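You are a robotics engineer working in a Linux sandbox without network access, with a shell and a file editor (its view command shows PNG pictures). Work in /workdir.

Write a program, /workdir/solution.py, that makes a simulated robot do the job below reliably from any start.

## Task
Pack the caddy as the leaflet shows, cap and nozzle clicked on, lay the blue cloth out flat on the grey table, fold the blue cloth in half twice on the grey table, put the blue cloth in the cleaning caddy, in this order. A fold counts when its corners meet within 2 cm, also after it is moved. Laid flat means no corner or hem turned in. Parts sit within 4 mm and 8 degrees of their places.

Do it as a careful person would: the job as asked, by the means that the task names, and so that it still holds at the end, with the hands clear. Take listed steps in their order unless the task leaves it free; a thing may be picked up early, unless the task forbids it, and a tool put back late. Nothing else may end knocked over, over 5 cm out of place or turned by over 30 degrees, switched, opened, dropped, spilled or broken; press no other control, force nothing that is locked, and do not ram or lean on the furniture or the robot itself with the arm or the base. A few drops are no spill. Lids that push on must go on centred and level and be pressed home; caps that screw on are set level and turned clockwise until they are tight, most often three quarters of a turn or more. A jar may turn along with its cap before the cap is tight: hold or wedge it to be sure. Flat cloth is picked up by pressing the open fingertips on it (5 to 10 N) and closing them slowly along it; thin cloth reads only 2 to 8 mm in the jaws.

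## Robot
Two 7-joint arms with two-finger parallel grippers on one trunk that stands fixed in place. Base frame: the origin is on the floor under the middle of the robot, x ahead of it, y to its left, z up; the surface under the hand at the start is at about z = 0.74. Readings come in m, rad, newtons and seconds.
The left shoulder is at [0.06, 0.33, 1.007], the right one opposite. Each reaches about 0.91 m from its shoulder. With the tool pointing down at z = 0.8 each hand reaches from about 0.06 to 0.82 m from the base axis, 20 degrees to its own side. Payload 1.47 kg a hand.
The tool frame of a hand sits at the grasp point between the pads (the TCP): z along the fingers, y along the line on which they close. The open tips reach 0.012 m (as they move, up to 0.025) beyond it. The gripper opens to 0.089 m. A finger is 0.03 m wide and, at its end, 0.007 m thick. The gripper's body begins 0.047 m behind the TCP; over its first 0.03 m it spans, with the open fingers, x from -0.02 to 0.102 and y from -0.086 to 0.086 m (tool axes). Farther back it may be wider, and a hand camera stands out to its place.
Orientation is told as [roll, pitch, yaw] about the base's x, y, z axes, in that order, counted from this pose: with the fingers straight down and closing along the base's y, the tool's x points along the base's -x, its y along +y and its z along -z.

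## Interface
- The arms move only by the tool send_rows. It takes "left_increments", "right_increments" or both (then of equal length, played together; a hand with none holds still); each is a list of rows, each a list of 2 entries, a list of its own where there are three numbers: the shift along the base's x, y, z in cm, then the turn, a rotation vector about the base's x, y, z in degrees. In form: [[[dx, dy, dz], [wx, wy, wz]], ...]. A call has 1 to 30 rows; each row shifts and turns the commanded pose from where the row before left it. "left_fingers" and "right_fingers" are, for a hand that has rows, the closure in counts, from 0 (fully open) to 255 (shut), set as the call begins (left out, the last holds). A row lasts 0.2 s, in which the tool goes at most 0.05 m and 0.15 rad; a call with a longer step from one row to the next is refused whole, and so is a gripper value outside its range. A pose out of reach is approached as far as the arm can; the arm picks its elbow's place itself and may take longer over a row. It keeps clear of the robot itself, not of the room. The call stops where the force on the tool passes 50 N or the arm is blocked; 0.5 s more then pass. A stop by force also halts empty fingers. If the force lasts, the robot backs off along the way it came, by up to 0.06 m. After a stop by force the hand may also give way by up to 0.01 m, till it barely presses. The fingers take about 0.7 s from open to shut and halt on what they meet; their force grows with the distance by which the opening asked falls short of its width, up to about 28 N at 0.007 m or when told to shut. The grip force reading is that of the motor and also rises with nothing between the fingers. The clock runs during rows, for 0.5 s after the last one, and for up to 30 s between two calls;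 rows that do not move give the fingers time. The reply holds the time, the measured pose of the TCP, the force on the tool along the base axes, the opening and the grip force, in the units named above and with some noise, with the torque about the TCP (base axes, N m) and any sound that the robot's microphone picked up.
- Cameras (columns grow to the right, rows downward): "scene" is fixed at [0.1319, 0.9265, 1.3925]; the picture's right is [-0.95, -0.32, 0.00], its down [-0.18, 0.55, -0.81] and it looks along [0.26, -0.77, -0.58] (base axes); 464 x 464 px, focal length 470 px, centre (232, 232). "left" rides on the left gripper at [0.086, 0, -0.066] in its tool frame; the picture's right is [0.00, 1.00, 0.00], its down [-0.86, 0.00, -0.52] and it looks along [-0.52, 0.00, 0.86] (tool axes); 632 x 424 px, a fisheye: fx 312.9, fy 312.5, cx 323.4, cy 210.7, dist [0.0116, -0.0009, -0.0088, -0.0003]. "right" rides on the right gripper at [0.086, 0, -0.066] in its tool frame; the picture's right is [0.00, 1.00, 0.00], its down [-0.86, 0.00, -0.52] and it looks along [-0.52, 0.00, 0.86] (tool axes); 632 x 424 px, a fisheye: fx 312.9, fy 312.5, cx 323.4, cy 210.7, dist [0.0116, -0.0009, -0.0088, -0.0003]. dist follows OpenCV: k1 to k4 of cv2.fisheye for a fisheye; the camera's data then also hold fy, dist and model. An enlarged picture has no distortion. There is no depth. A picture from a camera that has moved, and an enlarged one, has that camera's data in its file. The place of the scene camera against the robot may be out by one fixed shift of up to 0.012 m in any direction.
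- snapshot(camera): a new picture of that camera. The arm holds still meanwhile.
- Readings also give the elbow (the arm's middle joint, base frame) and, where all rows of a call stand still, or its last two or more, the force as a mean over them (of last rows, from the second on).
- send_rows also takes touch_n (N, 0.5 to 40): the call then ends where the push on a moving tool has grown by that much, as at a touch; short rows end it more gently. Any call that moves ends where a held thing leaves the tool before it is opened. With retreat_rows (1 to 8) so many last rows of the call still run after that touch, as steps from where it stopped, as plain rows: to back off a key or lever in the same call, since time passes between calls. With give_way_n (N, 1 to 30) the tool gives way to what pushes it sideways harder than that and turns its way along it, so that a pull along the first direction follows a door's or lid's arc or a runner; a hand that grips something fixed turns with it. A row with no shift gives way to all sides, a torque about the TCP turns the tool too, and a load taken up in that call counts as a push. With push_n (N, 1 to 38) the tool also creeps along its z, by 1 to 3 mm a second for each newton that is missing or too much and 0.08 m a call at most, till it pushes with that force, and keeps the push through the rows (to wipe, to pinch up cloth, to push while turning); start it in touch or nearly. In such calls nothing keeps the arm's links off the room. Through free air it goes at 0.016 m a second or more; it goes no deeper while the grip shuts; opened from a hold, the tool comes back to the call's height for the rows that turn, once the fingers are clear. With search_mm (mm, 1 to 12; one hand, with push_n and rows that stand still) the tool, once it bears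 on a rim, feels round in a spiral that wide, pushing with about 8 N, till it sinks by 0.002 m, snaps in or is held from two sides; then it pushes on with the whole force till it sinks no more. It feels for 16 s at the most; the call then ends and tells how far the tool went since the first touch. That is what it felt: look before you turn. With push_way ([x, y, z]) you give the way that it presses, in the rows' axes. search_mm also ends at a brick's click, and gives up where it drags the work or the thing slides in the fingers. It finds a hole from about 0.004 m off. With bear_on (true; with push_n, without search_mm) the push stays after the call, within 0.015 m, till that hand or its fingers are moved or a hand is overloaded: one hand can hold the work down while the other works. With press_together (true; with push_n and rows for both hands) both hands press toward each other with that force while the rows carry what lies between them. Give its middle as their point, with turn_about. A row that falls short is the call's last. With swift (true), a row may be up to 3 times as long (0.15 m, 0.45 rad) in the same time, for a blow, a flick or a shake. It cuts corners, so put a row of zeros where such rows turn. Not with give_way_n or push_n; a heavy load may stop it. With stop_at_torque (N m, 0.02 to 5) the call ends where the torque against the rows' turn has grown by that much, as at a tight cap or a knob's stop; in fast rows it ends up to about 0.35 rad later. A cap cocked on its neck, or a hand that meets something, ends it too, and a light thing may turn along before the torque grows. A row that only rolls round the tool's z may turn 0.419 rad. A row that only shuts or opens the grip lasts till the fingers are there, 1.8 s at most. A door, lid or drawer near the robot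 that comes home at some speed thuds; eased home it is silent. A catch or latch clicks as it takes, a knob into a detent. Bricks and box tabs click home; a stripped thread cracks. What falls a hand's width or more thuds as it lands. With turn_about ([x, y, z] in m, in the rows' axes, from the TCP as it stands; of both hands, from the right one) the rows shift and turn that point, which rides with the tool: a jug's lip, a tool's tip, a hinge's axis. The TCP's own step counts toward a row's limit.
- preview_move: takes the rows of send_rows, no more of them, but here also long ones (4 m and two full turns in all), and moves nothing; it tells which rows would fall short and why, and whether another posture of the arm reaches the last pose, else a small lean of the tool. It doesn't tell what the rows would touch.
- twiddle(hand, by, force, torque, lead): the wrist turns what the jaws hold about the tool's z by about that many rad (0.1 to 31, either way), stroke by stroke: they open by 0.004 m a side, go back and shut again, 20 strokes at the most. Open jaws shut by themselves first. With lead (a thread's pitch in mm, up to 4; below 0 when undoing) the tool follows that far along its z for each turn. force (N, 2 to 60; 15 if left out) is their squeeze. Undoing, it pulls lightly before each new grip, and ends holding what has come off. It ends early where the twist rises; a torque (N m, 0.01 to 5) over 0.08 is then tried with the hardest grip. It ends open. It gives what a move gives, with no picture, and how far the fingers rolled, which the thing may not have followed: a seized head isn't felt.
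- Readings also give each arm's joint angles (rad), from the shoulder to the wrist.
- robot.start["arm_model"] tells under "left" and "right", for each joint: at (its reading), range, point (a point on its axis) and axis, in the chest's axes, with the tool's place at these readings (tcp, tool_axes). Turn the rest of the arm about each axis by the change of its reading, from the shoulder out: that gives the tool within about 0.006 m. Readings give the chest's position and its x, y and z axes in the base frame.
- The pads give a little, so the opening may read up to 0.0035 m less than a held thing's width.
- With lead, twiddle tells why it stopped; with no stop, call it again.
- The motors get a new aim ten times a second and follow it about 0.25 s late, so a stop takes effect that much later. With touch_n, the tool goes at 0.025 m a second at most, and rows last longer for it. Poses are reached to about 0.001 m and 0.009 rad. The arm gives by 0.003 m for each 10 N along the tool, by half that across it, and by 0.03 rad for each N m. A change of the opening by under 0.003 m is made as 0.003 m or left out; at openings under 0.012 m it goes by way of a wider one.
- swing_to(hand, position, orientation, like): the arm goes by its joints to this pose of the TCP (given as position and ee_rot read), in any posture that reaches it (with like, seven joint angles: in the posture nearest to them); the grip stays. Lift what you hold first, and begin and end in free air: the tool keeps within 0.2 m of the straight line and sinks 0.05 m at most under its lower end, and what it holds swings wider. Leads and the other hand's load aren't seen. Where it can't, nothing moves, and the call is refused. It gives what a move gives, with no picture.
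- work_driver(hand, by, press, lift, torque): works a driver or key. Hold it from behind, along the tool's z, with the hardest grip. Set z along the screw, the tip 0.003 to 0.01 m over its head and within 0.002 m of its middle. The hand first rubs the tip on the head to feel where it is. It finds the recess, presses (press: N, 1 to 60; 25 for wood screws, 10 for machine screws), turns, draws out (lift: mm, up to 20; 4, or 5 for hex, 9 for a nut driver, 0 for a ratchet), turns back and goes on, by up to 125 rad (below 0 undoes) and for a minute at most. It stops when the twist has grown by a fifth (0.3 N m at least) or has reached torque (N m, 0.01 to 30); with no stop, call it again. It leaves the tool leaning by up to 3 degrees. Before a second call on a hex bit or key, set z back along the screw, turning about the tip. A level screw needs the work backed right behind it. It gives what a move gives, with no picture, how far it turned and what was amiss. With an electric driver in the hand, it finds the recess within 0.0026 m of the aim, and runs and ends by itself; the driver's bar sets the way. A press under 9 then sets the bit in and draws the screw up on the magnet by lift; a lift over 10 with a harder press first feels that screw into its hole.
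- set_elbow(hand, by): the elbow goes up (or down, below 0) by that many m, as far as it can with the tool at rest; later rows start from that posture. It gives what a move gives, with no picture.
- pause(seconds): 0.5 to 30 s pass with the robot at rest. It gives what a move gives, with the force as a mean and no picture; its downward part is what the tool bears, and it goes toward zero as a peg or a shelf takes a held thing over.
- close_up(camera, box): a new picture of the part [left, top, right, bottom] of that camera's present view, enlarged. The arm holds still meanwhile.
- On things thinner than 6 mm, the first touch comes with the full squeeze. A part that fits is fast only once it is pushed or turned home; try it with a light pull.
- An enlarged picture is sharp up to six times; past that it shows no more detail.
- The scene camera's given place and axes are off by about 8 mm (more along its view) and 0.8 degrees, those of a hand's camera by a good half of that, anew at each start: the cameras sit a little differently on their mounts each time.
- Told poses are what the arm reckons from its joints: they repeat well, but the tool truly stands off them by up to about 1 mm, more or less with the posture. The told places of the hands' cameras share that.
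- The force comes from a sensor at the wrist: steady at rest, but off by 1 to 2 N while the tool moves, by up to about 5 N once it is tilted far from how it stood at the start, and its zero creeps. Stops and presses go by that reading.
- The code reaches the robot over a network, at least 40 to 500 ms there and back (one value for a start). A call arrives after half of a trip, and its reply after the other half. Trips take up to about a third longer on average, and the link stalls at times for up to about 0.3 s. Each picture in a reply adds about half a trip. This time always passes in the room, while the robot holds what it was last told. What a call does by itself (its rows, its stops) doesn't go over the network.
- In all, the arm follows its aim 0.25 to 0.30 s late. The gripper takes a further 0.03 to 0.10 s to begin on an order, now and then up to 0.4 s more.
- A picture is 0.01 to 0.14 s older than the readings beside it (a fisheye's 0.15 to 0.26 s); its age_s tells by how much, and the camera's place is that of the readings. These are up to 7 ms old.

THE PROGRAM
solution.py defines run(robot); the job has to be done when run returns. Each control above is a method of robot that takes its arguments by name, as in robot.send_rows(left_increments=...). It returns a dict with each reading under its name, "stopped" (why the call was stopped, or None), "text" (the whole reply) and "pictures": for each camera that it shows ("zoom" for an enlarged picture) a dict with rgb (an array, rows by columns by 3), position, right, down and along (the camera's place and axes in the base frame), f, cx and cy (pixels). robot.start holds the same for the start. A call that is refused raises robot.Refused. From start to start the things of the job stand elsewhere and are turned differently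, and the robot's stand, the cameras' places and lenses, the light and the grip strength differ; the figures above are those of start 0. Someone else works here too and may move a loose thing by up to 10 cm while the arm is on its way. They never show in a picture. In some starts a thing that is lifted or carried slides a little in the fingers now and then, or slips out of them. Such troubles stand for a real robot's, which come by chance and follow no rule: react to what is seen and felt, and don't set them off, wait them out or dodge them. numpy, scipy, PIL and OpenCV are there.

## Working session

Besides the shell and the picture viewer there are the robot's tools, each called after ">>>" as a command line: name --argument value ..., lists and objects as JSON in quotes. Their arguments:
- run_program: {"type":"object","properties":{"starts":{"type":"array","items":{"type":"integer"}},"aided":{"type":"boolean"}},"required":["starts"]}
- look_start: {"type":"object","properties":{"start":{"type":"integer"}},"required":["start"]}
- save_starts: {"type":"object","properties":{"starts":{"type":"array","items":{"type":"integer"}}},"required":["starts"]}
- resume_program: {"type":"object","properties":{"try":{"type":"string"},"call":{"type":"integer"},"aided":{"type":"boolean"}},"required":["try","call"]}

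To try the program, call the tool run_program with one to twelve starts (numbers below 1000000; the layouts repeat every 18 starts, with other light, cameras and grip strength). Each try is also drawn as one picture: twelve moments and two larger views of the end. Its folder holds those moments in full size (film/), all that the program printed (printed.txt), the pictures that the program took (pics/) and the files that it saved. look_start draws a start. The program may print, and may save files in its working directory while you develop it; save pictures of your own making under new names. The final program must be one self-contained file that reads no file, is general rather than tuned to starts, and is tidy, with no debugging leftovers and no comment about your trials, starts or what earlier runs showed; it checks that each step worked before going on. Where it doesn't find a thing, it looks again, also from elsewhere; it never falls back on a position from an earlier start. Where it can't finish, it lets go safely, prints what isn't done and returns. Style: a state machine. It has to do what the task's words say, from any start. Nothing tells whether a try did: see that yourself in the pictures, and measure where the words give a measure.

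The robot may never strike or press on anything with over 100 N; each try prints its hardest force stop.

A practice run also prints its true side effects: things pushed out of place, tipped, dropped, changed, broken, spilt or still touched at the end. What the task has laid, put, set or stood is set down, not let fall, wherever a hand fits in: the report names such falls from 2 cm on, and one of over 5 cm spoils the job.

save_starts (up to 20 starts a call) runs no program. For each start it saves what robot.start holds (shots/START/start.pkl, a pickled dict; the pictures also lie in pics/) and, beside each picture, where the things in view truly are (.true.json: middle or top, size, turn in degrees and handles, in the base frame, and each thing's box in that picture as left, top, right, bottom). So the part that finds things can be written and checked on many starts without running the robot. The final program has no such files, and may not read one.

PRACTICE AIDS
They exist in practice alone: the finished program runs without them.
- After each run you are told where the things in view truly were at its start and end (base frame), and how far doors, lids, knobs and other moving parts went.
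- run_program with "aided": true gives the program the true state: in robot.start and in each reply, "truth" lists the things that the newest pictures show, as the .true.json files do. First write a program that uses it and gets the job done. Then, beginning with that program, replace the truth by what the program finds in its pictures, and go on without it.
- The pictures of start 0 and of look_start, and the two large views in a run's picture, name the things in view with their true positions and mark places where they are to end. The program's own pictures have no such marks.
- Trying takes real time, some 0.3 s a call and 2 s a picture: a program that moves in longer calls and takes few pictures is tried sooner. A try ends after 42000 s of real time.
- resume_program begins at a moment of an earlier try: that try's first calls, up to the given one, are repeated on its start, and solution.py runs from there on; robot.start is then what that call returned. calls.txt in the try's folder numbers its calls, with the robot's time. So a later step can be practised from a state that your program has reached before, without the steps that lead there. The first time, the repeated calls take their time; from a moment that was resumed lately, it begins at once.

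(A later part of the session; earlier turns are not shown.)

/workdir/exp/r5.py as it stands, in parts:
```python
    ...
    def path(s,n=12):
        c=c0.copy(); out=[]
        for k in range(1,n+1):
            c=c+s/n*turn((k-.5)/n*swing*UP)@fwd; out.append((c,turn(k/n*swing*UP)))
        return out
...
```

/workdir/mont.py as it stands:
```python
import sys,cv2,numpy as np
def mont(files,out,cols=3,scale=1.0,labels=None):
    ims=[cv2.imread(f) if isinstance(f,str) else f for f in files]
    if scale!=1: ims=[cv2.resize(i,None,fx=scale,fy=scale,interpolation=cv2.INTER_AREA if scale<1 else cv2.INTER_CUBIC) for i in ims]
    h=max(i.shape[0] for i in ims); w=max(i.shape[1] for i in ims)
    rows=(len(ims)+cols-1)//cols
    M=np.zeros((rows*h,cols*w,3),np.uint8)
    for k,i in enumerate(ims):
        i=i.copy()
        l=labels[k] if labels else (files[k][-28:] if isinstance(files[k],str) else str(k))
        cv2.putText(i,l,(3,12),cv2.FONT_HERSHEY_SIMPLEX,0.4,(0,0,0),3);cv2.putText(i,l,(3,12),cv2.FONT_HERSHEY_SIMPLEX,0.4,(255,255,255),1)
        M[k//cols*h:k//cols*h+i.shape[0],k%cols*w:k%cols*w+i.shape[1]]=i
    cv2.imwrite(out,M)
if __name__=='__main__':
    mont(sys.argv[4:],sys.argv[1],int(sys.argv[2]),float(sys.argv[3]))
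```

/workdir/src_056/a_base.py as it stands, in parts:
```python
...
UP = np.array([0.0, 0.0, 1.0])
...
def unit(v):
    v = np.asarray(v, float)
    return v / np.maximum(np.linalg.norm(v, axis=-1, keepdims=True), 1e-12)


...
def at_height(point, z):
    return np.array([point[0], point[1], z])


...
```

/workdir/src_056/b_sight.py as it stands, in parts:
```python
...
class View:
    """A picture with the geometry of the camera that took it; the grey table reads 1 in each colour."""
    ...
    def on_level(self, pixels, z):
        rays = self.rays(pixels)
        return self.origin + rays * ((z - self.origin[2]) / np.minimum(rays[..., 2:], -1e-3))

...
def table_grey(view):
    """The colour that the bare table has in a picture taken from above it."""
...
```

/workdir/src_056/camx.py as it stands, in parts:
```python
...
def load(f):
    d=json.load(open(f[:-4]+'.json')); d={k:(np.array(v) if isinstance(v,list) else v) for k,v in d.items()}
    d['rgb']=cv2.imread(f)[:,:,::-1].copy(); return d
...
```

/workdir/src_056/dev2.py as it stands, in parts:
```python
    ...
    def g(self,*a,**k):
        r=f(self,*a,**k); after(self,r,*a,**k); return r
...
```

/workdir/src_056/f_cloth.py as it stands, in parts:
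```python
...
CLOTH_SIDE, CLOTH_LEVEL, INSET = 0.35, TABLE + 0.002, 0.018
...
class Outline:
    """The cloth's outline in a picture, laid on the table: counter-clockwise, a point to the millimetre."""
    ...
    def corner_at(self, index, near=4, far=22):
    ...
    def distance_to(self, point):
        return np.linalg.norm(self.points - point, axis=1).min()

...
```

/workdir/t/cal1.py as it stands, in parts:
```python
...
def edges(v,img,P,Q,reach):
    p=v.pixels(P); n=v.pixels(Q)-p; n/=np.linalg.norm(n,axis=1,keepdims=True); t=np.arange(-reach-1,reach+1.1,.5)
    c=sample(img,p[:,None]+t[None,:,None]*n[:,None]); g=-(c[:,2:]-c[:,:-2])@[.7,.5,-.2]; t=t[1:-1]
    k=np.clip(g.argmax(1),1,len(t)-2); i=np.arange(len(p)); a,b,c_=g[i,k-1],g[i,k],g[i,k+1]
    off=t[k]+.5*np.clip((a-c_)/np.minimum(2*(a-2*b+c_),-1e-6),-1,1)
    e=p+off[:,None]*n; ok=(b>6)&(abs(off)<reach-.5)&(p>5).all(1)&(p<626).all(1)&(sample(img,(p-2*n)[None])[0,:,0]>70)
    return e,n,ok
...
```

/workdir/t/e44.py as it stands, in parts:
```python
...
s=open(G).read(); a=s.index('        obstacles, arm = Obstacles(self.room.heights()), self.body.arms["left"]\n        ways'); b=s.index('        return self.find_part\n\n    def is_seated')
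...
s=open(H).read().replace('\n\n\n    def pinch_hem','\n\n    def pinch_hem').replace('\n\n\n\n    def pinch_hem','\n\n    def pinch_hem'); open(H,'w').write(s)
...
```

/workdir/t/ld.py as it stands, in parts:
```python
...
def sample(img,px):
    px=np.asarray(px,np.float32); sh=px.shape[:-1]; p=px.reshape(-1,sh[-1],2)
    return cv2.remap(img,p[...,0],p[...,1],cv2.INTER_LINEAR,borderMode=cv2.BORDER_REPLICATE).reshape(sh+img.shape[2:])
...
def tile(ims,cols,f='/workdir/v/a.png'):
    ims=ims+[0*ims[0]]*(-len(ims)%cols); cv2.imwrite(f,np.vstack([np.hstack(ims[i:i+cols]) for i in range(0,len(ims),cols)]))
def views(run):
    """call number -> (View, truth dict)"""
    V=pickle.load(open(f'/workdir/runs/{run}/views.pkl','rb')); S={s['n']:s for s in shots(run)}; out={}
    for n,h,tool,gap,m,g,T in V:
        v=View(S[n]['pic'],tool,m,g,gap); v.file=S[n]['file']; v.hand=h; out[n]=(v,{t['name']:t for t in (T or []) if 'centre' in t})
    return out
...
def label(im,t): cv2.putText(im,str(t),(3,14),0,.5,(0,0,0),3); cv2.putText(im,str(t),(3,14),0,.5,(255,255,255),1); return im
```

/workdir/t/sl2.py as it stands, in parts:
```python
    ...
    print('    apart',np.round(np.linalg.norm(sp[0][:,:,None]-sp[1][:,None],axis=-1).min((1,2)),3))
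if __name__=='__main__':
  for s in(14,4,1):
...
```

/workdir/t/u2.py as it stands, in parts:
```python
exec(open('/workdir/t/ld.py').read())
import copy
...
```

```bash
cd /workdir && P=runs/056_start129/pics; python3 mont.py v/m.png 4 0.6 $P/211_zoom.png $P/223_zoom.png $P/224_zoom.png $P/228_zoom.png $P/239_zoom.png $P/244_zoom.png $P/252_zoom.png $P/254_zoom.png $P/262_zoom.png $P/268_right.png $P/272_zoom.png;  P=runs/056_start130/pics; python3 mont.py v/m1.png 4 0.6 $P/219_zoom.png $P/231_zoom.png $P/232_zoom.png $P/237_zoom.png $P/248_zoom.png $P/253_zoom.png $P/261_zoom.png $P/263_zoom.png $P/265_zoom.png $P/273_zoom.png $P/279_right.png $P/283_zoom.png
```

```text
(no output)
```

View /workdir/v/m.png

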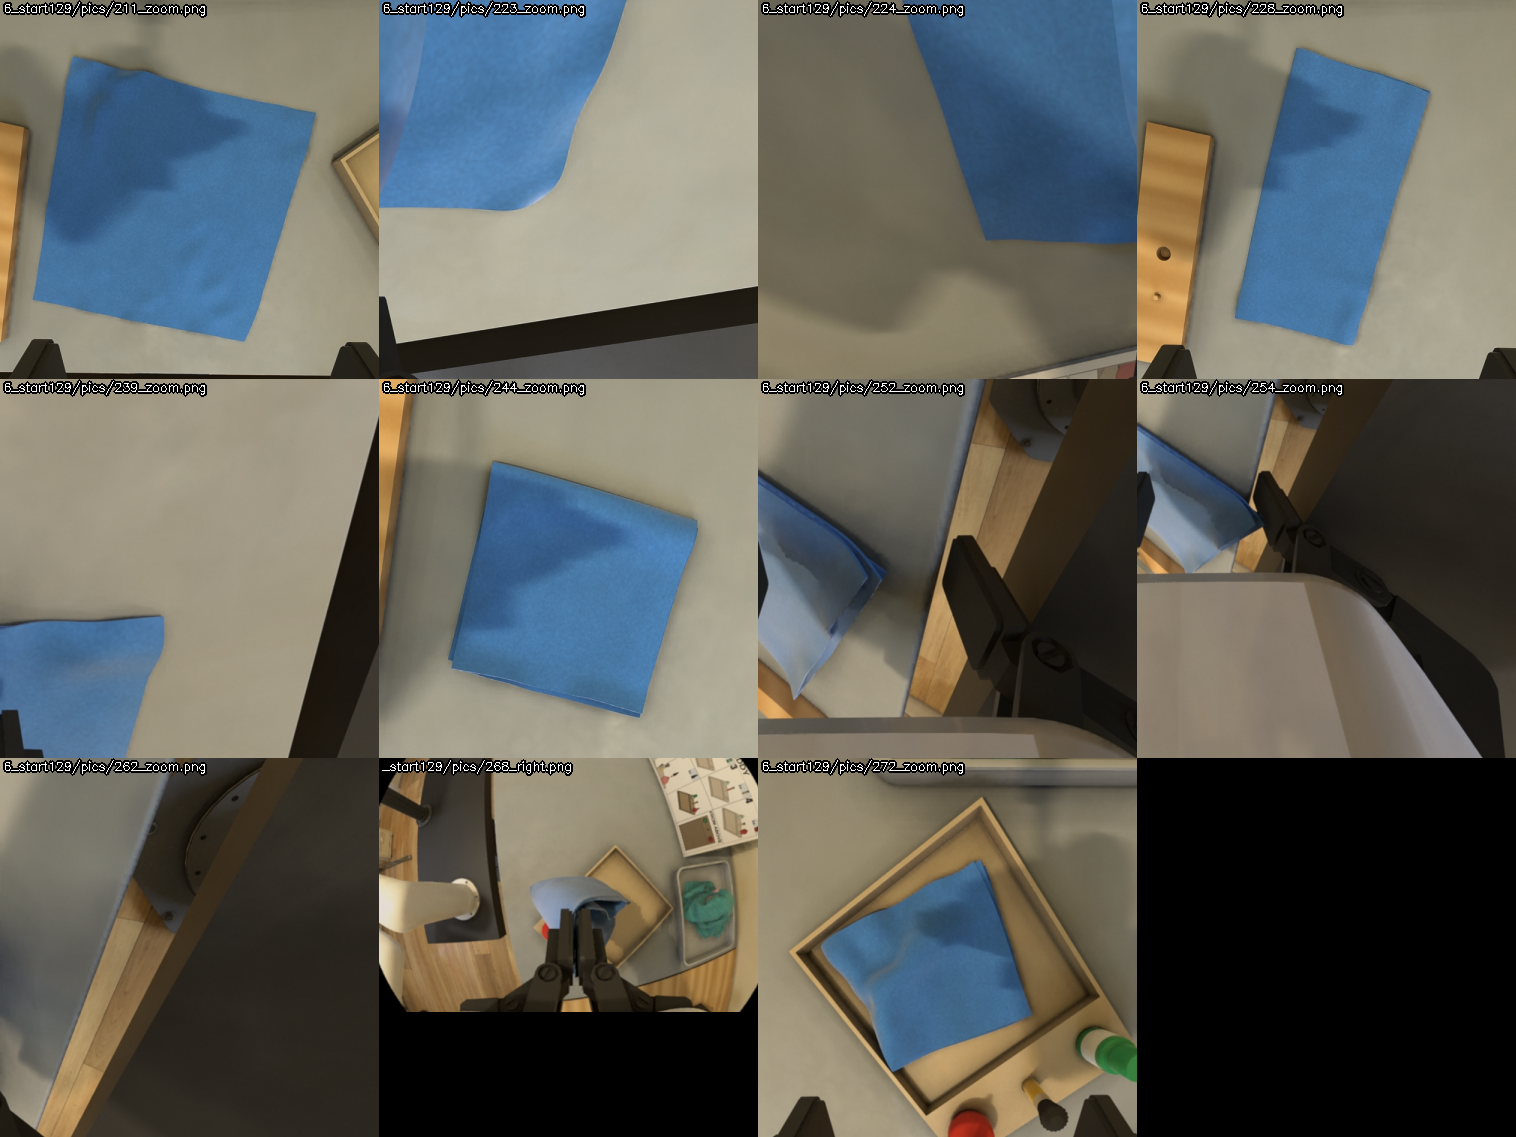

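View /workdir/v/m1.png

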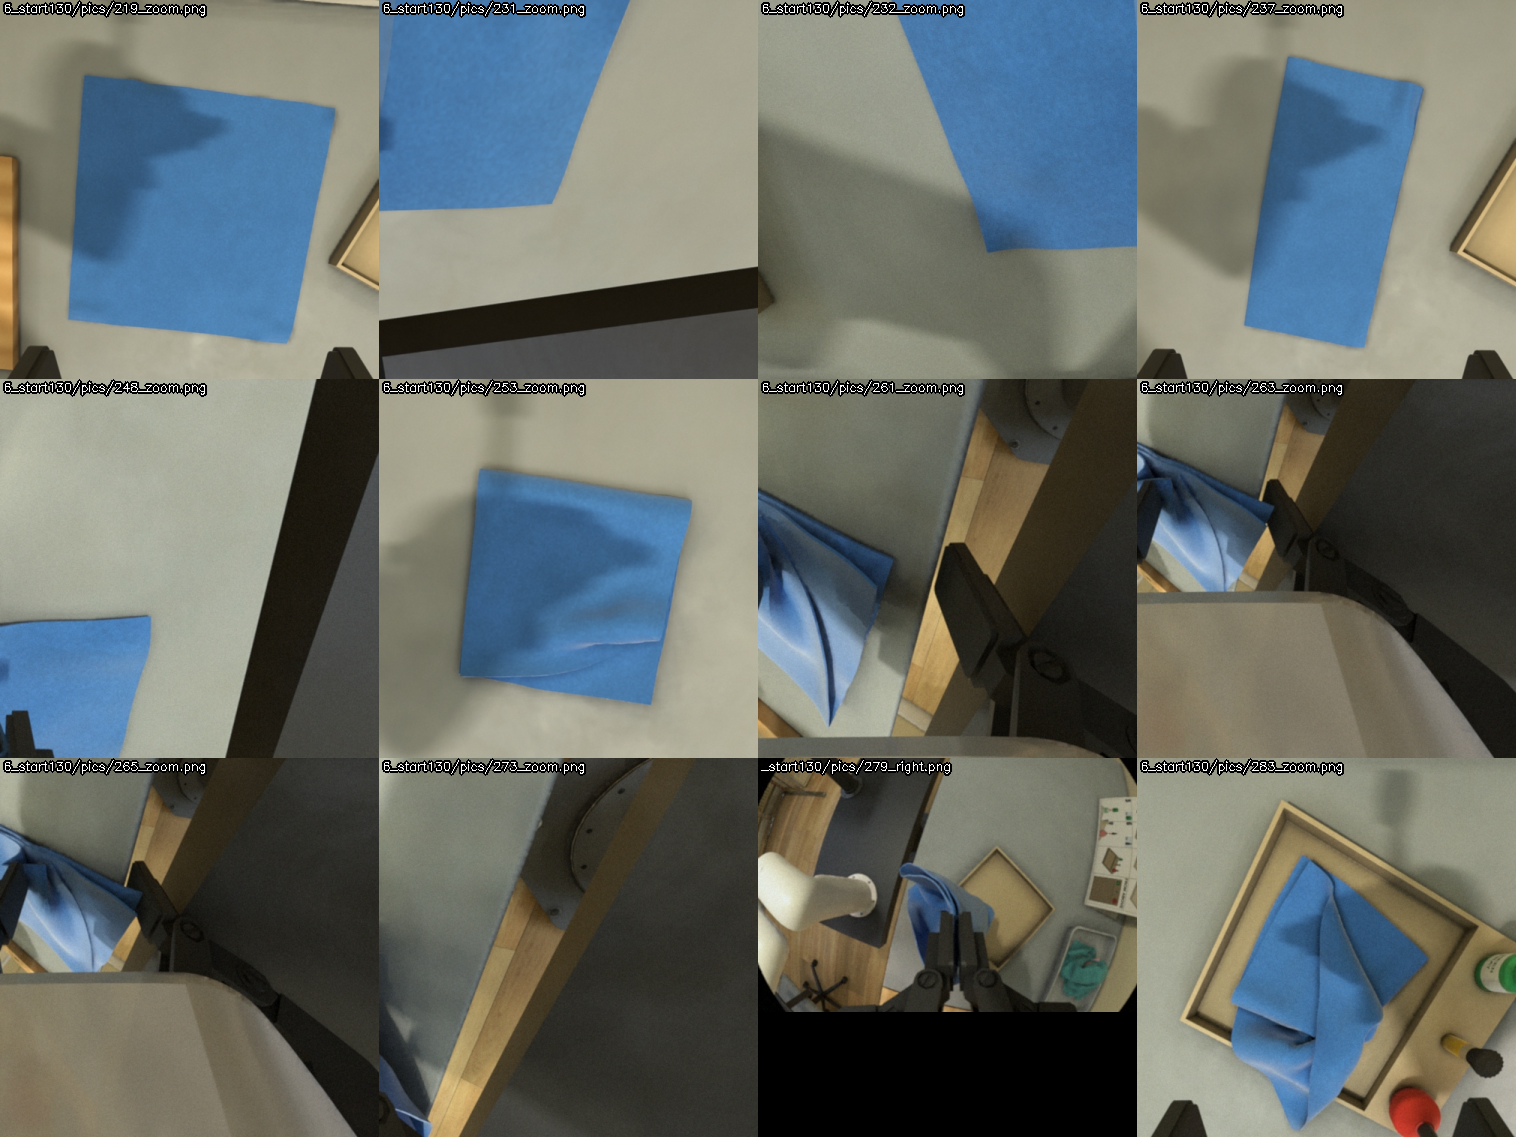

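```bash
cd /workdir && sed -n 1,235p src/f_cloth.py
```

```text
# ---------------------------------------------------------------- the cloth

CLOTH_SIDE, CLOTH_LEVEL, INSET = 0.35, TABLE + 0.002, 0.018


@dataclass
class Pinch:
    """A place on a hem: the hem's direction from there to the other hand's place, its outward normal, and how much it
    looks like a hem that lies flat. The hand's camera points to the other hand at a corner, elsewhere away from it."""
    point: np.ndarray
    along: np.ndarray
    out: np.ndarray
    score: float
    at_corner: bool

    def pose(self, gap=0.04, outside=0.005):
        """Fingers astride the hem, the outer one on the table, and a little way in from a corner."""
        p = self.point + INSET * self.at_corner * self.along - (gap / 2 - outside) * self.out
        return at_height(p, LOW), tool_axes(azimuth_of(self.along if self.at_corner else -self.along))


@dataclass
class Corner:
    """A corner of the cloth's outline: the two edges that leave it, clockwise and counter-clockwise round the cloth,
    and how much it looks like a corner of the hem that lies flat."""
    point: np.ndarray
    edges: np.ndarray
    score: float = 1.0

    @property
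    def outward(self):
        return -unit(self.edges.sum(0))

    def pinch(self, direction):
        """The place beside the corner on that one of its edges which runs most nearly that way."""
        along = self.edges[(self.edges @ direction).argmax()]
        out = np.cross(along, UP) * np.sign(np.cross(along, UP) @ self.outward)
        return Pinch(self.point, along, out, self.score, True)


def fit_line(points):
    """A point on the best line through the points, and its direction from the first to the last."""
    middle = points.mean(0)
    along = np.linalg.svd(points - middle, full_matrices=False)[2][0]
    return middle, along if along @ (points[-1] - points[0]) > 0 else -along


def meeting_point(first, second):
    (a, along_a), (b, along_b) = first, second
    return a + along_a * np.cross(b - a, along_b)[2] / (np.cross(along_a, along_b)[2] or 1e-9)


class Outline:
    """The cloth's outline in a picture, laid on the table: counter-clockwise, a point to the millimetre."""

    def __init__(self, view, level=CLOTH_LEVEL):
        self.view = view
        blue = cv2.morphologyEx(np.uint8(view.coloured("blue") & ~view.fingers), cv2.MORPH_OPEN, np.ones((3, 3)))
        contours = cv2.findContours(blue, cv2.RETR_EXTERNAL, cv2.CHAIN_APPROX_NONE)[0]
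        pixels = max(contours, key=cv2.contourArea, default=np.zeros((1, 1, 2), int))[:, 0]
        unseen = cv2.dilate(np.uint8(np.pad(view.fingers, 1, constant_values=True)), np.ones((9, 9)))[1:-1, 1:-1]
        points = np.c_[view.on_level(gaussian_filter1d(np.float64(pixels), 1.5, axis=0, mode="wrap"), level),
                       unseen[pixels[:, 1], pixels[:, 0]]]
        area = cv2.contourArea(np.float32(points[:, :2]), oriented=True)
        points = np.r_[points, points[:1]][::1 if area > 0 else -1]
        walked = np.r_[0, np.cumsum(np.minimum(np.linalg.norm(np.diff(points[:, :2], axis=0), axis=1), 0.01))]
        millimetres = np.arange(0, walked[-1] + 1e-9, 0.001)
        points = np.column_stack([np.interp(millimetres, walked, column) for column in points.T])
        self.points, self.seen, self.area = points[:, :3], points[:, 3] < 0.5, abs(area)

    def stretch(self, start, first, last):
        """The points from so many millimetres along the outline to so many, either way."""
        steps = (start + np.arange(first, last, np.sign(last - first))) % len(self.points)
        return self.points[steps][self.seen[steps]]

    def unevenness(self, points):
        """How much the cloth's shade varies over those points; creases and ridges make it vary."""
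        shade = self.view.sample(self.view.rgb[..., 2], points)
        shade = shade[shade > 0]
        return shade.std() / shade.mean() if len(shade) else 1.0

    def hem_at(self, index, spin):
        """The place at that point for a hand that comes along the outline counter-clockwise (1) or clockwise (-1)."""
        points = self.stretch(index, -25 * spin, 40 * spin)
        if len(points) < 45:
            return None
        middle, ahead = fit_line(points)
        out = spin * np.cross(ahead, UP)
        point = middle + (self.points[index % len(self.points)] - middle) @ ahead * ahead
        offsets = np.array(list(product(np.linspace(-0.02, 0.02, 6), np.linspace(-0.04, -0.004, 6))))
        score = 1 - np.abs((points - middle) @ out).max() / 0.005 - 4 * self.unevenness(point + offsets @ [ahead, out])
        return Pinch(point, -ahead, out, score, False)

    def corner_at(self, index, near=4, far=22):
        sides = [self.stretch(index, way * near, way * far) for way in (-1, 1)]
        if min(len(side) for side in sides) < 0.4 * (far - near):
            return None
        lines = [fit_line(side) for side in sides]
        point, edges = meeting_point(*lines), np.array([along for _, along in lines])
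        runs = []
        for way, along in zip((-1, 1), edges):
            away = self.stretch(index, way * near, way * 120) - point
            astray = np.abs(np.cross(away, along)[:, 2]) > 0.0012 + 0.08 * (away @ along)
            runs.append(away[np.r_[astray, True].argmax() - 1] @ along * ~astray[0])
        blunt = np.linalg.norm(self.points[index] - point) - 2 * self.view.grain(point)
        shares = np.array(list(product(np.linspace(0.004, 0.03, 6), repeat=2)))
        uneven = self.unevenness(point + shares[shares.sum(1) < 0.045] @ edges)
        score = (1 - abs(angle(*edges) - np.pi / 2) / 0.6 - max(blunt, 0) / 0.004 - 4 * uneven
                 - np.clip(1 - np.array(runs) / 0.045, 0, 1).sum())
        return Corner(point, edges, score)

    @cached_property
    def corners(self):
        """The places where the outline turns by about a right angle, the best first."""
        before, after = (unit(way * (np.roll(self.points, -9 * way, 0) - self.points)) for way in (-1, 1))
        turning = np.arctan2(np.cross(before, after)[:, 2], (before * after).sum(1)) * self.seen
        peaks = np.flatnonzero((turning > 0.75) & (turning == maximum_filter1d(turning, 21, mode="wrap")))
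        found = [self.corner_at(index) for index in peaks]
        return sorted((corner for corner in found if corner and corner.score > -2), key=lambda corner: -corner.score)

    def index_of(self, point):
        return int(np.linalg.norm(self.points - point, axis=1).argmin())

    def hollow(self, start, length):
        """How deep the deepest bay is in a stretch of the outline; a free hem has none."""
        points = np.float32(self.stretch(start, 0, length)[::5, :2])
        hull = cv2.convexHull(points)
        return max((cv2.pointPolygonTest(hull, (float(x), float(y)), True) for x, y in points), default=1.0)

    def corner_near(self, point, outward, within):
        """The best corner near that point which faces about that way."""
        near = [corner for corner in self.corners
                if np.linalg.norm((corner.point - point)[:2]) < within and angle(corner.outward, outward) < 0.7]
        return max(near, key=lambda corner: corner.score - 25 * np.linalg.norm((corner.point - point)[:2]),
                   default=None)

    def pinch_near(self, expected, within):
        """The same kind of place to pinch as the expected one, near it and turned about the same way."""
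        if expected.at_corner:
            corner = (self.corner_near(expected.point, expected.out - expected.along, within)
                      or self.square_corner(Corner(expected.point, np.array([expected.along, -expected.out])), 0.015))
            return corner and corner.pinch(expected.along)
        seen = self.hem_at(self.index_of(expected.point), int(np.sign(np.cross(expected.along, expected.out)[2])))
        fits = seen and np.linalg.norm(seen.point - expected.point) < within and angle(seen.out, expected.out) < 0.5
        return seen if fits else None

    def square_corner(self, expected, within):
        """Where two straight sides would meet near the expected corner, whether or not its tip is curled."""
        near = np.linalg.norm(self.points - expected.point, axis=1) < within + 0.03
        tip = int(np.where(near, self.points @ expected.outward, -9).argmax())
        corner = self.corner_at(tip, 20, 60) if near.any() else None
        fits = corner and np.linalg.norm(corner.point - expected.point) < within and abs(np.dot(*corner.edges)) < 0.3
        return corner if fits else None

    def distance_to(self, point):
        return np.linalg.norm(self.points - point, axis=1).min()

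    @cached_property
    def quad(self):
        """The outline taken as four straight sides, if it is all in view."""
        if self.area < 0.01 or self.seen.mean() < 0.9:
            return None
        box = cv2.boxPoints(cv2.minAreaRect(np.float32(self.points[:, :2])))
        ends = np.sort([(self.points[:, :2] @ way).argmax() for way in box - box.mean(0)])
        lengths = (np.roll(ends, -1) - ends) % len(self.points)
        sides = [self.stretch(end, 3, max(length - 3, 4)) for end, length in zip(ends, lengths)]
        if min(len(side) for side in sides) < 60:
            return None
        lines = [fit_line(side[len(side) // 8:-len(side) // 8]) for side in sides]
        points = np.array([meeting_point(lines[i - 1], lines[i]) for i in range(4)])
        dents = [np.cross(along, side - middle)[:, 2].max() for side, (middle, along) in zip(sides, lines)]
        return Quad(points, self.points[ends], np.array(dents))


@dataclass
class Quad:
    """Four sides, counter-clockwise: where they meet, the outline's tips there, and how far each is dented."""
    points: np.ndarray
    tips: np.ndarray
    dents: np.ndarray

    @property
    def centre(self):
        return self.points.mean(0)

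    @property
    def lengths(self):
        return np.linalg.norm(np.roll(self.points, -1, 0) - self.points, axis=1)

    def corner(self, direction):
        """The corner that lies most nearly that way from the middle."""
        i = int((unit(self.points - self.centre) @ direction).argmax())
        return Corner(self.points[i], unit(self.points[[i - 1, (i + 1) % 4]] - self.points[i]))

    def normal(self, direction):
        """The outward normal of the side that faces most nearly that way."""
        normals = unit(np.cross(np.roll(self.points, -1, 0) - self.points, UP))
        return normals[(normals @ direction).argmax()]

    def pinches(self, out):
        """The hands' places at the two ends of the side with that normal."""
        line = np.cross(out, UP)
        return {hand: self.corner(out + side * line).pinch(-side * line) for hand, side in SIDE.items()}

    def skew(self, out):
        """How far the side with that normal is shifted against the opposite one, towards the left hand's end."""
        left, right = (pinch.point for pinch in self.pinches(out).values())
        far_right, far_left = (pinch.point for pinch in self.pinches(-out).values())
        return (left + right - far_left - far_right) @ unit(far_left - far_right) / 2

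    def measures(self, long, short, within):
        """Whether the sides are straight and of those lengths."""
        expected = np.array([long, short] * 2)
        off = min(np.abs(self.lengths - sides).max() for sides in (expected, expected[::-1]))
        return off < within and self.dents.max() < 0.6 * within

    def is_flat(self, within):
        """A hem that is turned in shortens two sides; a corner that is turned in leaves a dent."""
        full_sized = self.lengths.min() > CLOTH_SIDE - within and self.lengths.max() < CLOTH_SIDE + 0.02
        return full_sized and self.dents.max() < within


# ---------------------------------------------------------------- how to handle the cloth

HANG, LOW = 1.12, TABLE + 0.0275
LAYING = [(-0.2335, HANG), (-0.2335, 1.1), (-0.18, 1.076), (-0.135, 1.058), (-0.1, 1.038), (0.0915, 0.82),
          (0.1315, 0.804)]
BRUSHING = [(0.1, HANG + 0.005), (0.1, 1.096), (0.07, 1.078), (0.0, 1.066), (-0.1, 1.05), (-0.16, 1.04), (-0.2, 1.09)]
HALVING = [(0.065, HANG + 0.005), (0.062, 1.096), (0.035, 1.078), (-0.04, 1.066), (-0.075, 1.052), (-0.11, 1.03),
           (-0.2, 0.915), (-0.16, 0.885), (-0.12, 0.845)]
TAKE_FROM_SIDE, TAKE_APART, OVERHANG = 0.014, 0.127, 0.019
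STOWING = [(-0.141, 1.15), (-0.141, 1.04), (-0.141, 0.99), (-0.111, 0.965), (-0.061, 0.93), (0.055, 0.818),
           (0.083, 0.794)]
```

```bash
cd /workdir && sed -n 235,430p src/f_cloth.py
```

```text
           (0.083, 0.794)]


@dataclass
class Hem:
    """A hem stretched between the hands: a point that its middle passes over, the direction to the left hand,
    its outward normal, half the distance between the hands, and the hand, if any, that holds it short of a corner."""
    middle: np.ndarray
    line: np.ndarray
    out: np.ndarray
    half: float = 0.157
    short_hand: str = None

    def poses(self, along, z):
        """Both hands' poses at that distance outward and that height; they lean forward where the reach is long."""
        poses = {}
        for hand, side in SIDE.items():
            p = at_height(self.middle + side * self.half * self.line + along * self.out, z)
            reaching = np.clip(2.5 * (np.hypot(p[0], p[1] - 0.33 * side) - 0.6) + z - HANG, 0, 0.4)
            camera = side * self.line * (1 if hand == self.short_hand else -1)
            poses[hand] = p, turn([0, -reaching, 0]) @ tool_axes(azimuth_of(camera))
        return poses

    def routes(self, stations):
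        return {hand: [self.poses(*station)[hand] for station in stations] for hand in HANDS}

    def border(self, first, last):
        """Points over the ground that the cloth covers between two stations."""
        points = box_points((first, last), (-self.half - 0.018, self.half + 0.018), (0, 0), 0.02)
        return self.middle + points @ [self.out, self.line, UP]


def hands_apart(poses):
    """The least distance between the two hands while they pinch."""
    left, right = (p + hand_shape(0.0, 0.05)[1] @ R.T for p, R in poses.values())
    return np.linalg.norm(left[:, None] - right, axis=-1).min()


def holding_poses(pinches):
    """The hands' poses once both have pinched; and the hand, if the places are so close that one is needed,
    that goes first and draws its corner back to make room."""
    poses, first = {hand: pinches[hand].pose() for hand in HANDS}, "right" if pinches["right"].at_corner else "left"
    if hands_apart(poses) > 0.04:
        return poses, None
    p, R = poses[first]
    return poses | {first: (p - 0.04 * pinches[first].along + 0.03 * UP, R)}, first


def wheeling(starts, ends):
    """Routes that take both hands from one pair of poses to another, wheeling round the point between them."""
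    middles = [(poses["left"][0] + poses["right"][0]) / 2 for poses in (starts, ends)]
    spans = [(poses["left"][0] - poses["right"][0]) / 2 for poses in (starts, ends)]
    swing = (azimuth_of(spans[1]) - azimuth_of(spans[0]) + np.pi) % (2 * np.pi) - np.pi
    routes = {hand: [] for hand in HANDS}
    for share, (hand, side) in product(np.linspace(0, 1, 7)[1:], SIDE.items()):
        half = np.interp(share, (0, 1), np.linalg.norm(spans, axis=1)) * heading(azimuth_of(spans[0]) + share * swing)
        R = turn(share * rotvec(ends[hand][1] @ starts[hand][1].T)) @ starts[hand][1]
        routes[hand].append((middles[0] + share * (middles[1] - middles[0]) + side * half, R))
    return routes


def hoisting(poses, hem):
    """Routes from the table up to where the cloth hangs before it is laid out."""
    lifted = {hand: (p + 0.05 * UP, R) for hand, (p, R) in poses.items()}
    return {hand: [lifted[hand]] + route for hand, route in wheeling(lifted, hem.poses(*LAYING[0])).items()}


def peeling(poses, centre, strip):
    """Routes that peel the flat cloth off the table by a hem, and bring it to where it hangs before the first fold."""
    span = poses["left"][0] - poses["right"][0]
    line, half = unit(at_height(span, 0)), np.linalg.norm(span) / 2
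    lifted = Hem(centre, line, np.cross(UP, line), half)
    to_middle_line = -centre[1] * lifted.out[1]
    rising = lifted.routes([(0.07, 1.0), (max(to_middle_line, 0.04), HANG + 0.01)])
    hanging = replace(strip, half=half).poses(*HALVING[0])
    turning = wheeling({hand: route[-1] for hand, route in rising.items()}, hanging)
    return {hand: [(p + 0.03 * UP, R)] + rising[hand] + turning[hand] for hand, (p, R) in poses.items()}


def by_tip(tip, R, gap, side):
    """The tool's place when the end of the pad on that side is at the tip."""
    return tip - tip_length(gap) * R[:, 2] - gap / 2 * R[:, 1] * np.sign(R[:, 1] @ side)


def side_by_side(corner, end, open_side):
    """For each hand, its place on the end of a strip and its camera's direction, away from the other hand."""
    first = "left" if open_side[1] > 0 else "right"
    return {first: (corner - TAKE_FROM_SIDE * open_side, open_side),
            other(first): (corner - (TAKE_FROM_SIDE + TAKE_APART) * open_side, -open_side)}


def under_edge(x, y, z, lean=30, gap=0.08):
    """The right hand's pose, leaning over the table's edge by so many degrees, with its lower pad's end there."""
    R = turn([0, -np.radians(lean), 0]) @ tool_axes(-np.pi / 2)
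    return by_tip(np.array([x, y, z]), R, gap, -heading(0)), R


class ClothPlanner:
    """Chooses where on the table the cloth is handled, and from which side."""

    def __init__(self, body, room):
        self.arms, self.room = body.arms, room
        heights = room.heights(with_cloth=False)
        self.obstacles = Obstacles(heights)
        bare = np.uint8((heights < TABLE + 0.004) & (GRID[..., 0] < FAR_EDGE - 0.05))
        inside, outside = (cv2.distanceTransform(mask, cv2.DIST_L2, 5) for mask in (bare, 1 - bare))
        self.free = CELL * (inside - outside)

    def has_room(self, p, R, gap):
        """For each pose, whether the hand keeps clear of what stands on the table."""
        fingers, rest = hand_shape(0.0, gap)
        return ((self.obstacles.clearance(p + 0.004 * UP, R, fingers, 0.0025) > 0)
                & (self.obstacles.clearance(p, R, rest, 0.008) > 0))

    def free_run(self, p, R, shifts):
        """How many of those shifts, from the first on, a hand that is open to pinch can make."""
        return int(np.r_[self.has_room(p + shifts, np.array([R] * len(shifts)), 0.04), False].argmin())

    def ease(self, options, gap=0.05, apart=0.0):
        """For each option, a route for each hand in it: the joints' slack, less where a hand comes too near something
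        or the arms too near each other; below zero it can't be done."""
        eases, spines = [], []
        for hand in options[0]:
            p, R = (np.array(column) for column in zip(*(pose for option in options for pose in option[hand])))
            q = self.arms[hand].postures(p, R)
            slack = np.minimum(self.arms[hand].slack(q), 0.3)
            ease = np.where(self.has_room(p, R, gap), slack, -0.5).reshape(len(options), -1)
            wraps = (np.abs(np.diff(q[:, 6].reshape(ease.shape), axis=1)) > np.pi).any(1)
            eases.append(np.where(wraps, -0.5, ease.min(1)))
            spines.append(self.arms[hand].spine(q))
        if len(spines) == 2:
            distances = np.linalg.norm(spines[0][:, :, None] - spines[1][:, None], axis=-1)
            eases.append(8 * (distances.reshape(len(options), -1).min(1) - apart))
        return np.min(eases, axis=0)

    def room_for(self, points):
        return float(look_up(self.free, points).min())

    def flat_place(self, way):
        """Where to lay the cloth, away from the robot (1) or towards it (-1), and how much room it has there."""
        hems = [Hem(np.array([x, y, TABLE]), heading(yaw + np.pi / 2), way * heading(yaw)) for x, y, yaw in
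                product(np.arange(0.43, 0.545, 0.01), np.arange(-0.13, 0.17, 0.005), np.radians(range(-24, 25, 6)))]
        rooms = np.array([self.room_for(hem.border(-0.19, 0.18)) for hem in hems])
        merits = np.minimum(rooms, 0.035) - [0.08 * abs(hem.middle[0] - 0.46) + 0.03 * abs(hem.middle[1])
                                             + 0.015 * abs(hem.line[0]) for hem in hems]
        best = np.argsort(-merits)[:60]
        eases = self.ease([hems[i].routes(LAYING[::2] + [(0.185, 0.804)]) for i in best])
        i = best[np.argmax(merits[best] + 0.04 * eases - (eases < 0.03))]
        return hems[i], rooms[i]

    def strip_place(self):
        """Where the open side of the once folded cloth is to lie, so that the hands can then work side by side on it
        and push it to where the right hand can reach under the table's edge."""
        hems = []
        turns = np.radians(range(66, 85, 3))
        for x, y, turned in product(np.arange(0.41, 0.48, 0.015), np.arange(-0.09, 0.15, 0.015), turns):
            out = -heading(turned)
            hems.append(Hem(np.array([x, y, TABLE]) + CLOTH_SIDE / 4 * out, heading(turned + np.pi / 2), out))
        exits = np.array([hem.middle + (NEAR_EDGE - hem.middle[0]) / hem.line[0] * hem.line for hem in hems])
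        rooms = np.array([self.room_for(np.r_[hem.border(-0.2, 0.05), np.linspace(point, point - 0.19 * hem.out, 10)])
                          for hem, point in zip(hems, exits)])
        merits = 8 * np.minimum(rooms, 0.03) - 5 * np.maximum(-0.04 - exits[:, 1], 0)
        best = np.argsort(-merits, kind="stable")[:max((merits > 0.12).sum(), 30)]
        hems = [hems[i] for i in best]
        halving = self.ease([hem.routes(HALVING[:1] + HALVING[4::2] + [(0.01, 0.81)]) for hem in hems], apart=0.15)
        quartering = self.ease([{hand: [(at_height(place + along * hem.line, z), tool_axes(azimuth_of(camera)))
                                        for along, z in ((-0.18, LOW), (0, 0.89), (0.19, LOW + 0.01))]
                                 for hand, (place, camera) in side_by_side(hem.middle, hem.line, hem.out).items()}
                                for hem in hems])
        return hems[np.argmax(np.minimum(halving, quartering) + merits[best])]

    def side_to_lift(self, quad, strip):
        """The normal of the hem for the first fold. A cloth is never quite square: the hem should be one whose skew
        leaves the lower layer standing out at the strip's far end, where the second fold takes both layers."""
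        near, right, left = (quad.normal(heading(azimuth)) for azimuth in (np.pi, -np.pi / 2, np.pi / 2))
        if quad.skew(near) > -0.002:
            return near
        options = []
        for out in (right, left):
            poses = {hand: pinch.pose() for hand, pinch in quad.pinches(out).items()}
            options.append({hand: [poses[hand]] + route for hand, route in peeling(poses, quad.centre, strip).items()})
        return (near, right, left)[np.argmax([0.02, *np.minimum(self.ease(options, 0.04, 0.11), 0.09)])]

    def stowing(self):
        """The right hand's poses that draw the cloth, hanging by its open corner, along a diagonal of the caddy's tray,
        and the way that it goes. The cloth lands the same way up as it lay, or its layers would slide apart."""
        caddy, options = self.room.slabs[CADDY], []
        tray = caddy.place(CADDY.pockets[0].mean(0))
        for tilt, across in product(np.radians([33, 22, 10]), (1, -1)):
            way = unit(caddy.place([across, -1, 0]) - caddy.centre)
            start, aside = tray - (0.044 - 0.066 * tilt) * np.cross(UP, way), 0.027 * unit(tray - caddy.centre)
            R = tool_axes(azimuth_of(way) + np.pi / 2, tilt)
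            route = [(at_height(start + along * way + aside * (along < 0), z), R) for along, z in STOWING]
            options.append((route, way))
        eases = self.ease([{"right": route} for route, _ in options], 0.03)
        return options[int(np.argmax(np.minimum(eases, 0.15)))]
```

```bash
cd /workdir && cat > t/u3.py <<'EOF'
import glob,re
# blunt values of the lower corners at the last lay_half, and what became of the corners
for f in sorted(glob.glob('runs/04[5-9]*/log.txt')+glob.glob('runs/05*/log.txt')):
    L=open(f).read().split('\n'); out=[]; cur=None
    for i,l in enumerate(L):
        if ' LAY_HALF' in l: cur=[]; out.append(cur)
        elif l.startswith('      square') and cur is not None and len(cur)<2:
            m=re.search(r'square (\S+?)(\[.*?\])? s.*?blunt (\d+)',l); cur.append((m[1],m[2],int(m[3])) if m else None)
        elif 'CHECK_FIRST_FOLD' in l and cur is not None:
            m=re.search(r'MISS (\d+) (\d+)',l); cur.append('miss %s %s'%(m[1],m[2]) if m else 'no'); cur=None
        elif 'CHECK_SECOND_FOLD' in l or 'FINISH' in l:
            m=re.search(r'3d (\d+)',l); out.append(m[1] if m else '-')
    if out and any(isinstance(c,list) and any(x is None or (isinstance(x,tuple) and x[2]>4) for x in c) for c in out): print(f[5:-8],out)
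EOF
python3 t/u3.py
```

```text
045_start39 [[('C3', '[-5 -2]', 6), ('C2', '[0 2]', 0), 'miss 4 6'], '13', '17']
047_start64 [[('C3', '[-9 -2]', 10), ('C2', '[-1  2]', 0), 'miss 6 5'], '14', '16']
048_start75 [[('C0', '[ 1 -4]', 0), ('C3', '[ 4 -5]', 7), 'miss 7 16'], '-', '-']
048_start80 [[('C3', '[-10  -4]', 9), ('C2', '[-1 -5]', 2), 'miss 5 5'], '13', '15']
048_start82 [[('C3', '[-11  -3]', 8), ('C2', '[0 1]', 0), 'miss 5 6'], '11', '14']
049_start21 [[('C3', '[-6 -3]', 7), ('C2', '[-1  2]', 0), 'miss 4 2'], '13', '15']
049_start31 [[('C3', '[-11  -6]', 6), ('C2', '[-1 -5]', 0), 'miss 14 5'], '19', '15']
055_start115 [[('C3', '[-12  -3]', 9), ('C2', '[-1  0]', 0), 'miss 7 4'], '13', '17']
055_start118 [[('C3', '[-3 -2]', 5), ('C2', '[-1  3]', 0), 'miss 5 7'], '20', '17', '18']
```

```bash
cd /workdir && cat > t/u4.py <<'EOF'
exec(open('/workdir/t/ld.py').read())
import re
def rawview(f):
    d=json.load(open(f[:-4]+'.json')); d['rgb']=cv2.imread(f)[:,:,::-1].copy(); run=os.path.dirname(f)
    first=sorted(glob.glob(run+'/00[1-9]_left.png'))[0]; e=json.load(open(first[:-4]+'.json')); e['rgb']=cv2.imread(first)[:,:,::-1].copy()
    return View(d,None,grey=table_grey(View(e)))
def measure(v,tag):
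    o=Outline(v); mid=v.on_level(v.size/2,CLOTH_LEVEL); out=unit(at_height(mid-o.points.mean(0),0))
    near=np.linalg.norm(o.points-mid,axis=1)<.08; 
    out=unit(at_height(v.axes[0]*1+v.axes[1]*1,0))
    tip=int(np.where(near,o.points@out,-9).argmax()); c=o.corner_at(tip,20,60); c2=o.corner_at(tip,40,90)
    half=.05; g=np.linspace(-half,half,300); G=c.point+g[None,:,None]*c.edges[0]+g[:,None,None]*np.cross(UP,c.edges[0])+.02*(c.edges.sum(0))
    im=np.uint8(np.clip(np.nan_to_num(v.sample(v.rgb,G))*140,0,255))[:,:,::-1].copy()
    return label(im,'%s %.1f %.1f'%(tag,1000*o.distance_to(c.point),1000*o.distance_to(c2.point) if c2 else -1))
if __name__=='__main__':
    ims=[measure(rawview('/workdir/runs/056_start129/pics/223_zoom.png'),'129')]
    for run in '045_start39 047_start64 048_start80 048_start82 049_start21 049_start31 055_start115 055_start118'.split():
        L=open(f'runs/{run}/log.txt').read(); n=[int(x) for x in re.findall(r'square C3.*?blunt \d+.*#(\d+)',L[:L.index('CHECK_FIRST_FOLD')])][-1]
        try: ims.append(measure(views(run)[n][0],run[9:]))
        except Exception as e: print(run,repr(e))
    tile(ims,5)
EOF
python3 t/u4.py
```

```text
(no output)
```

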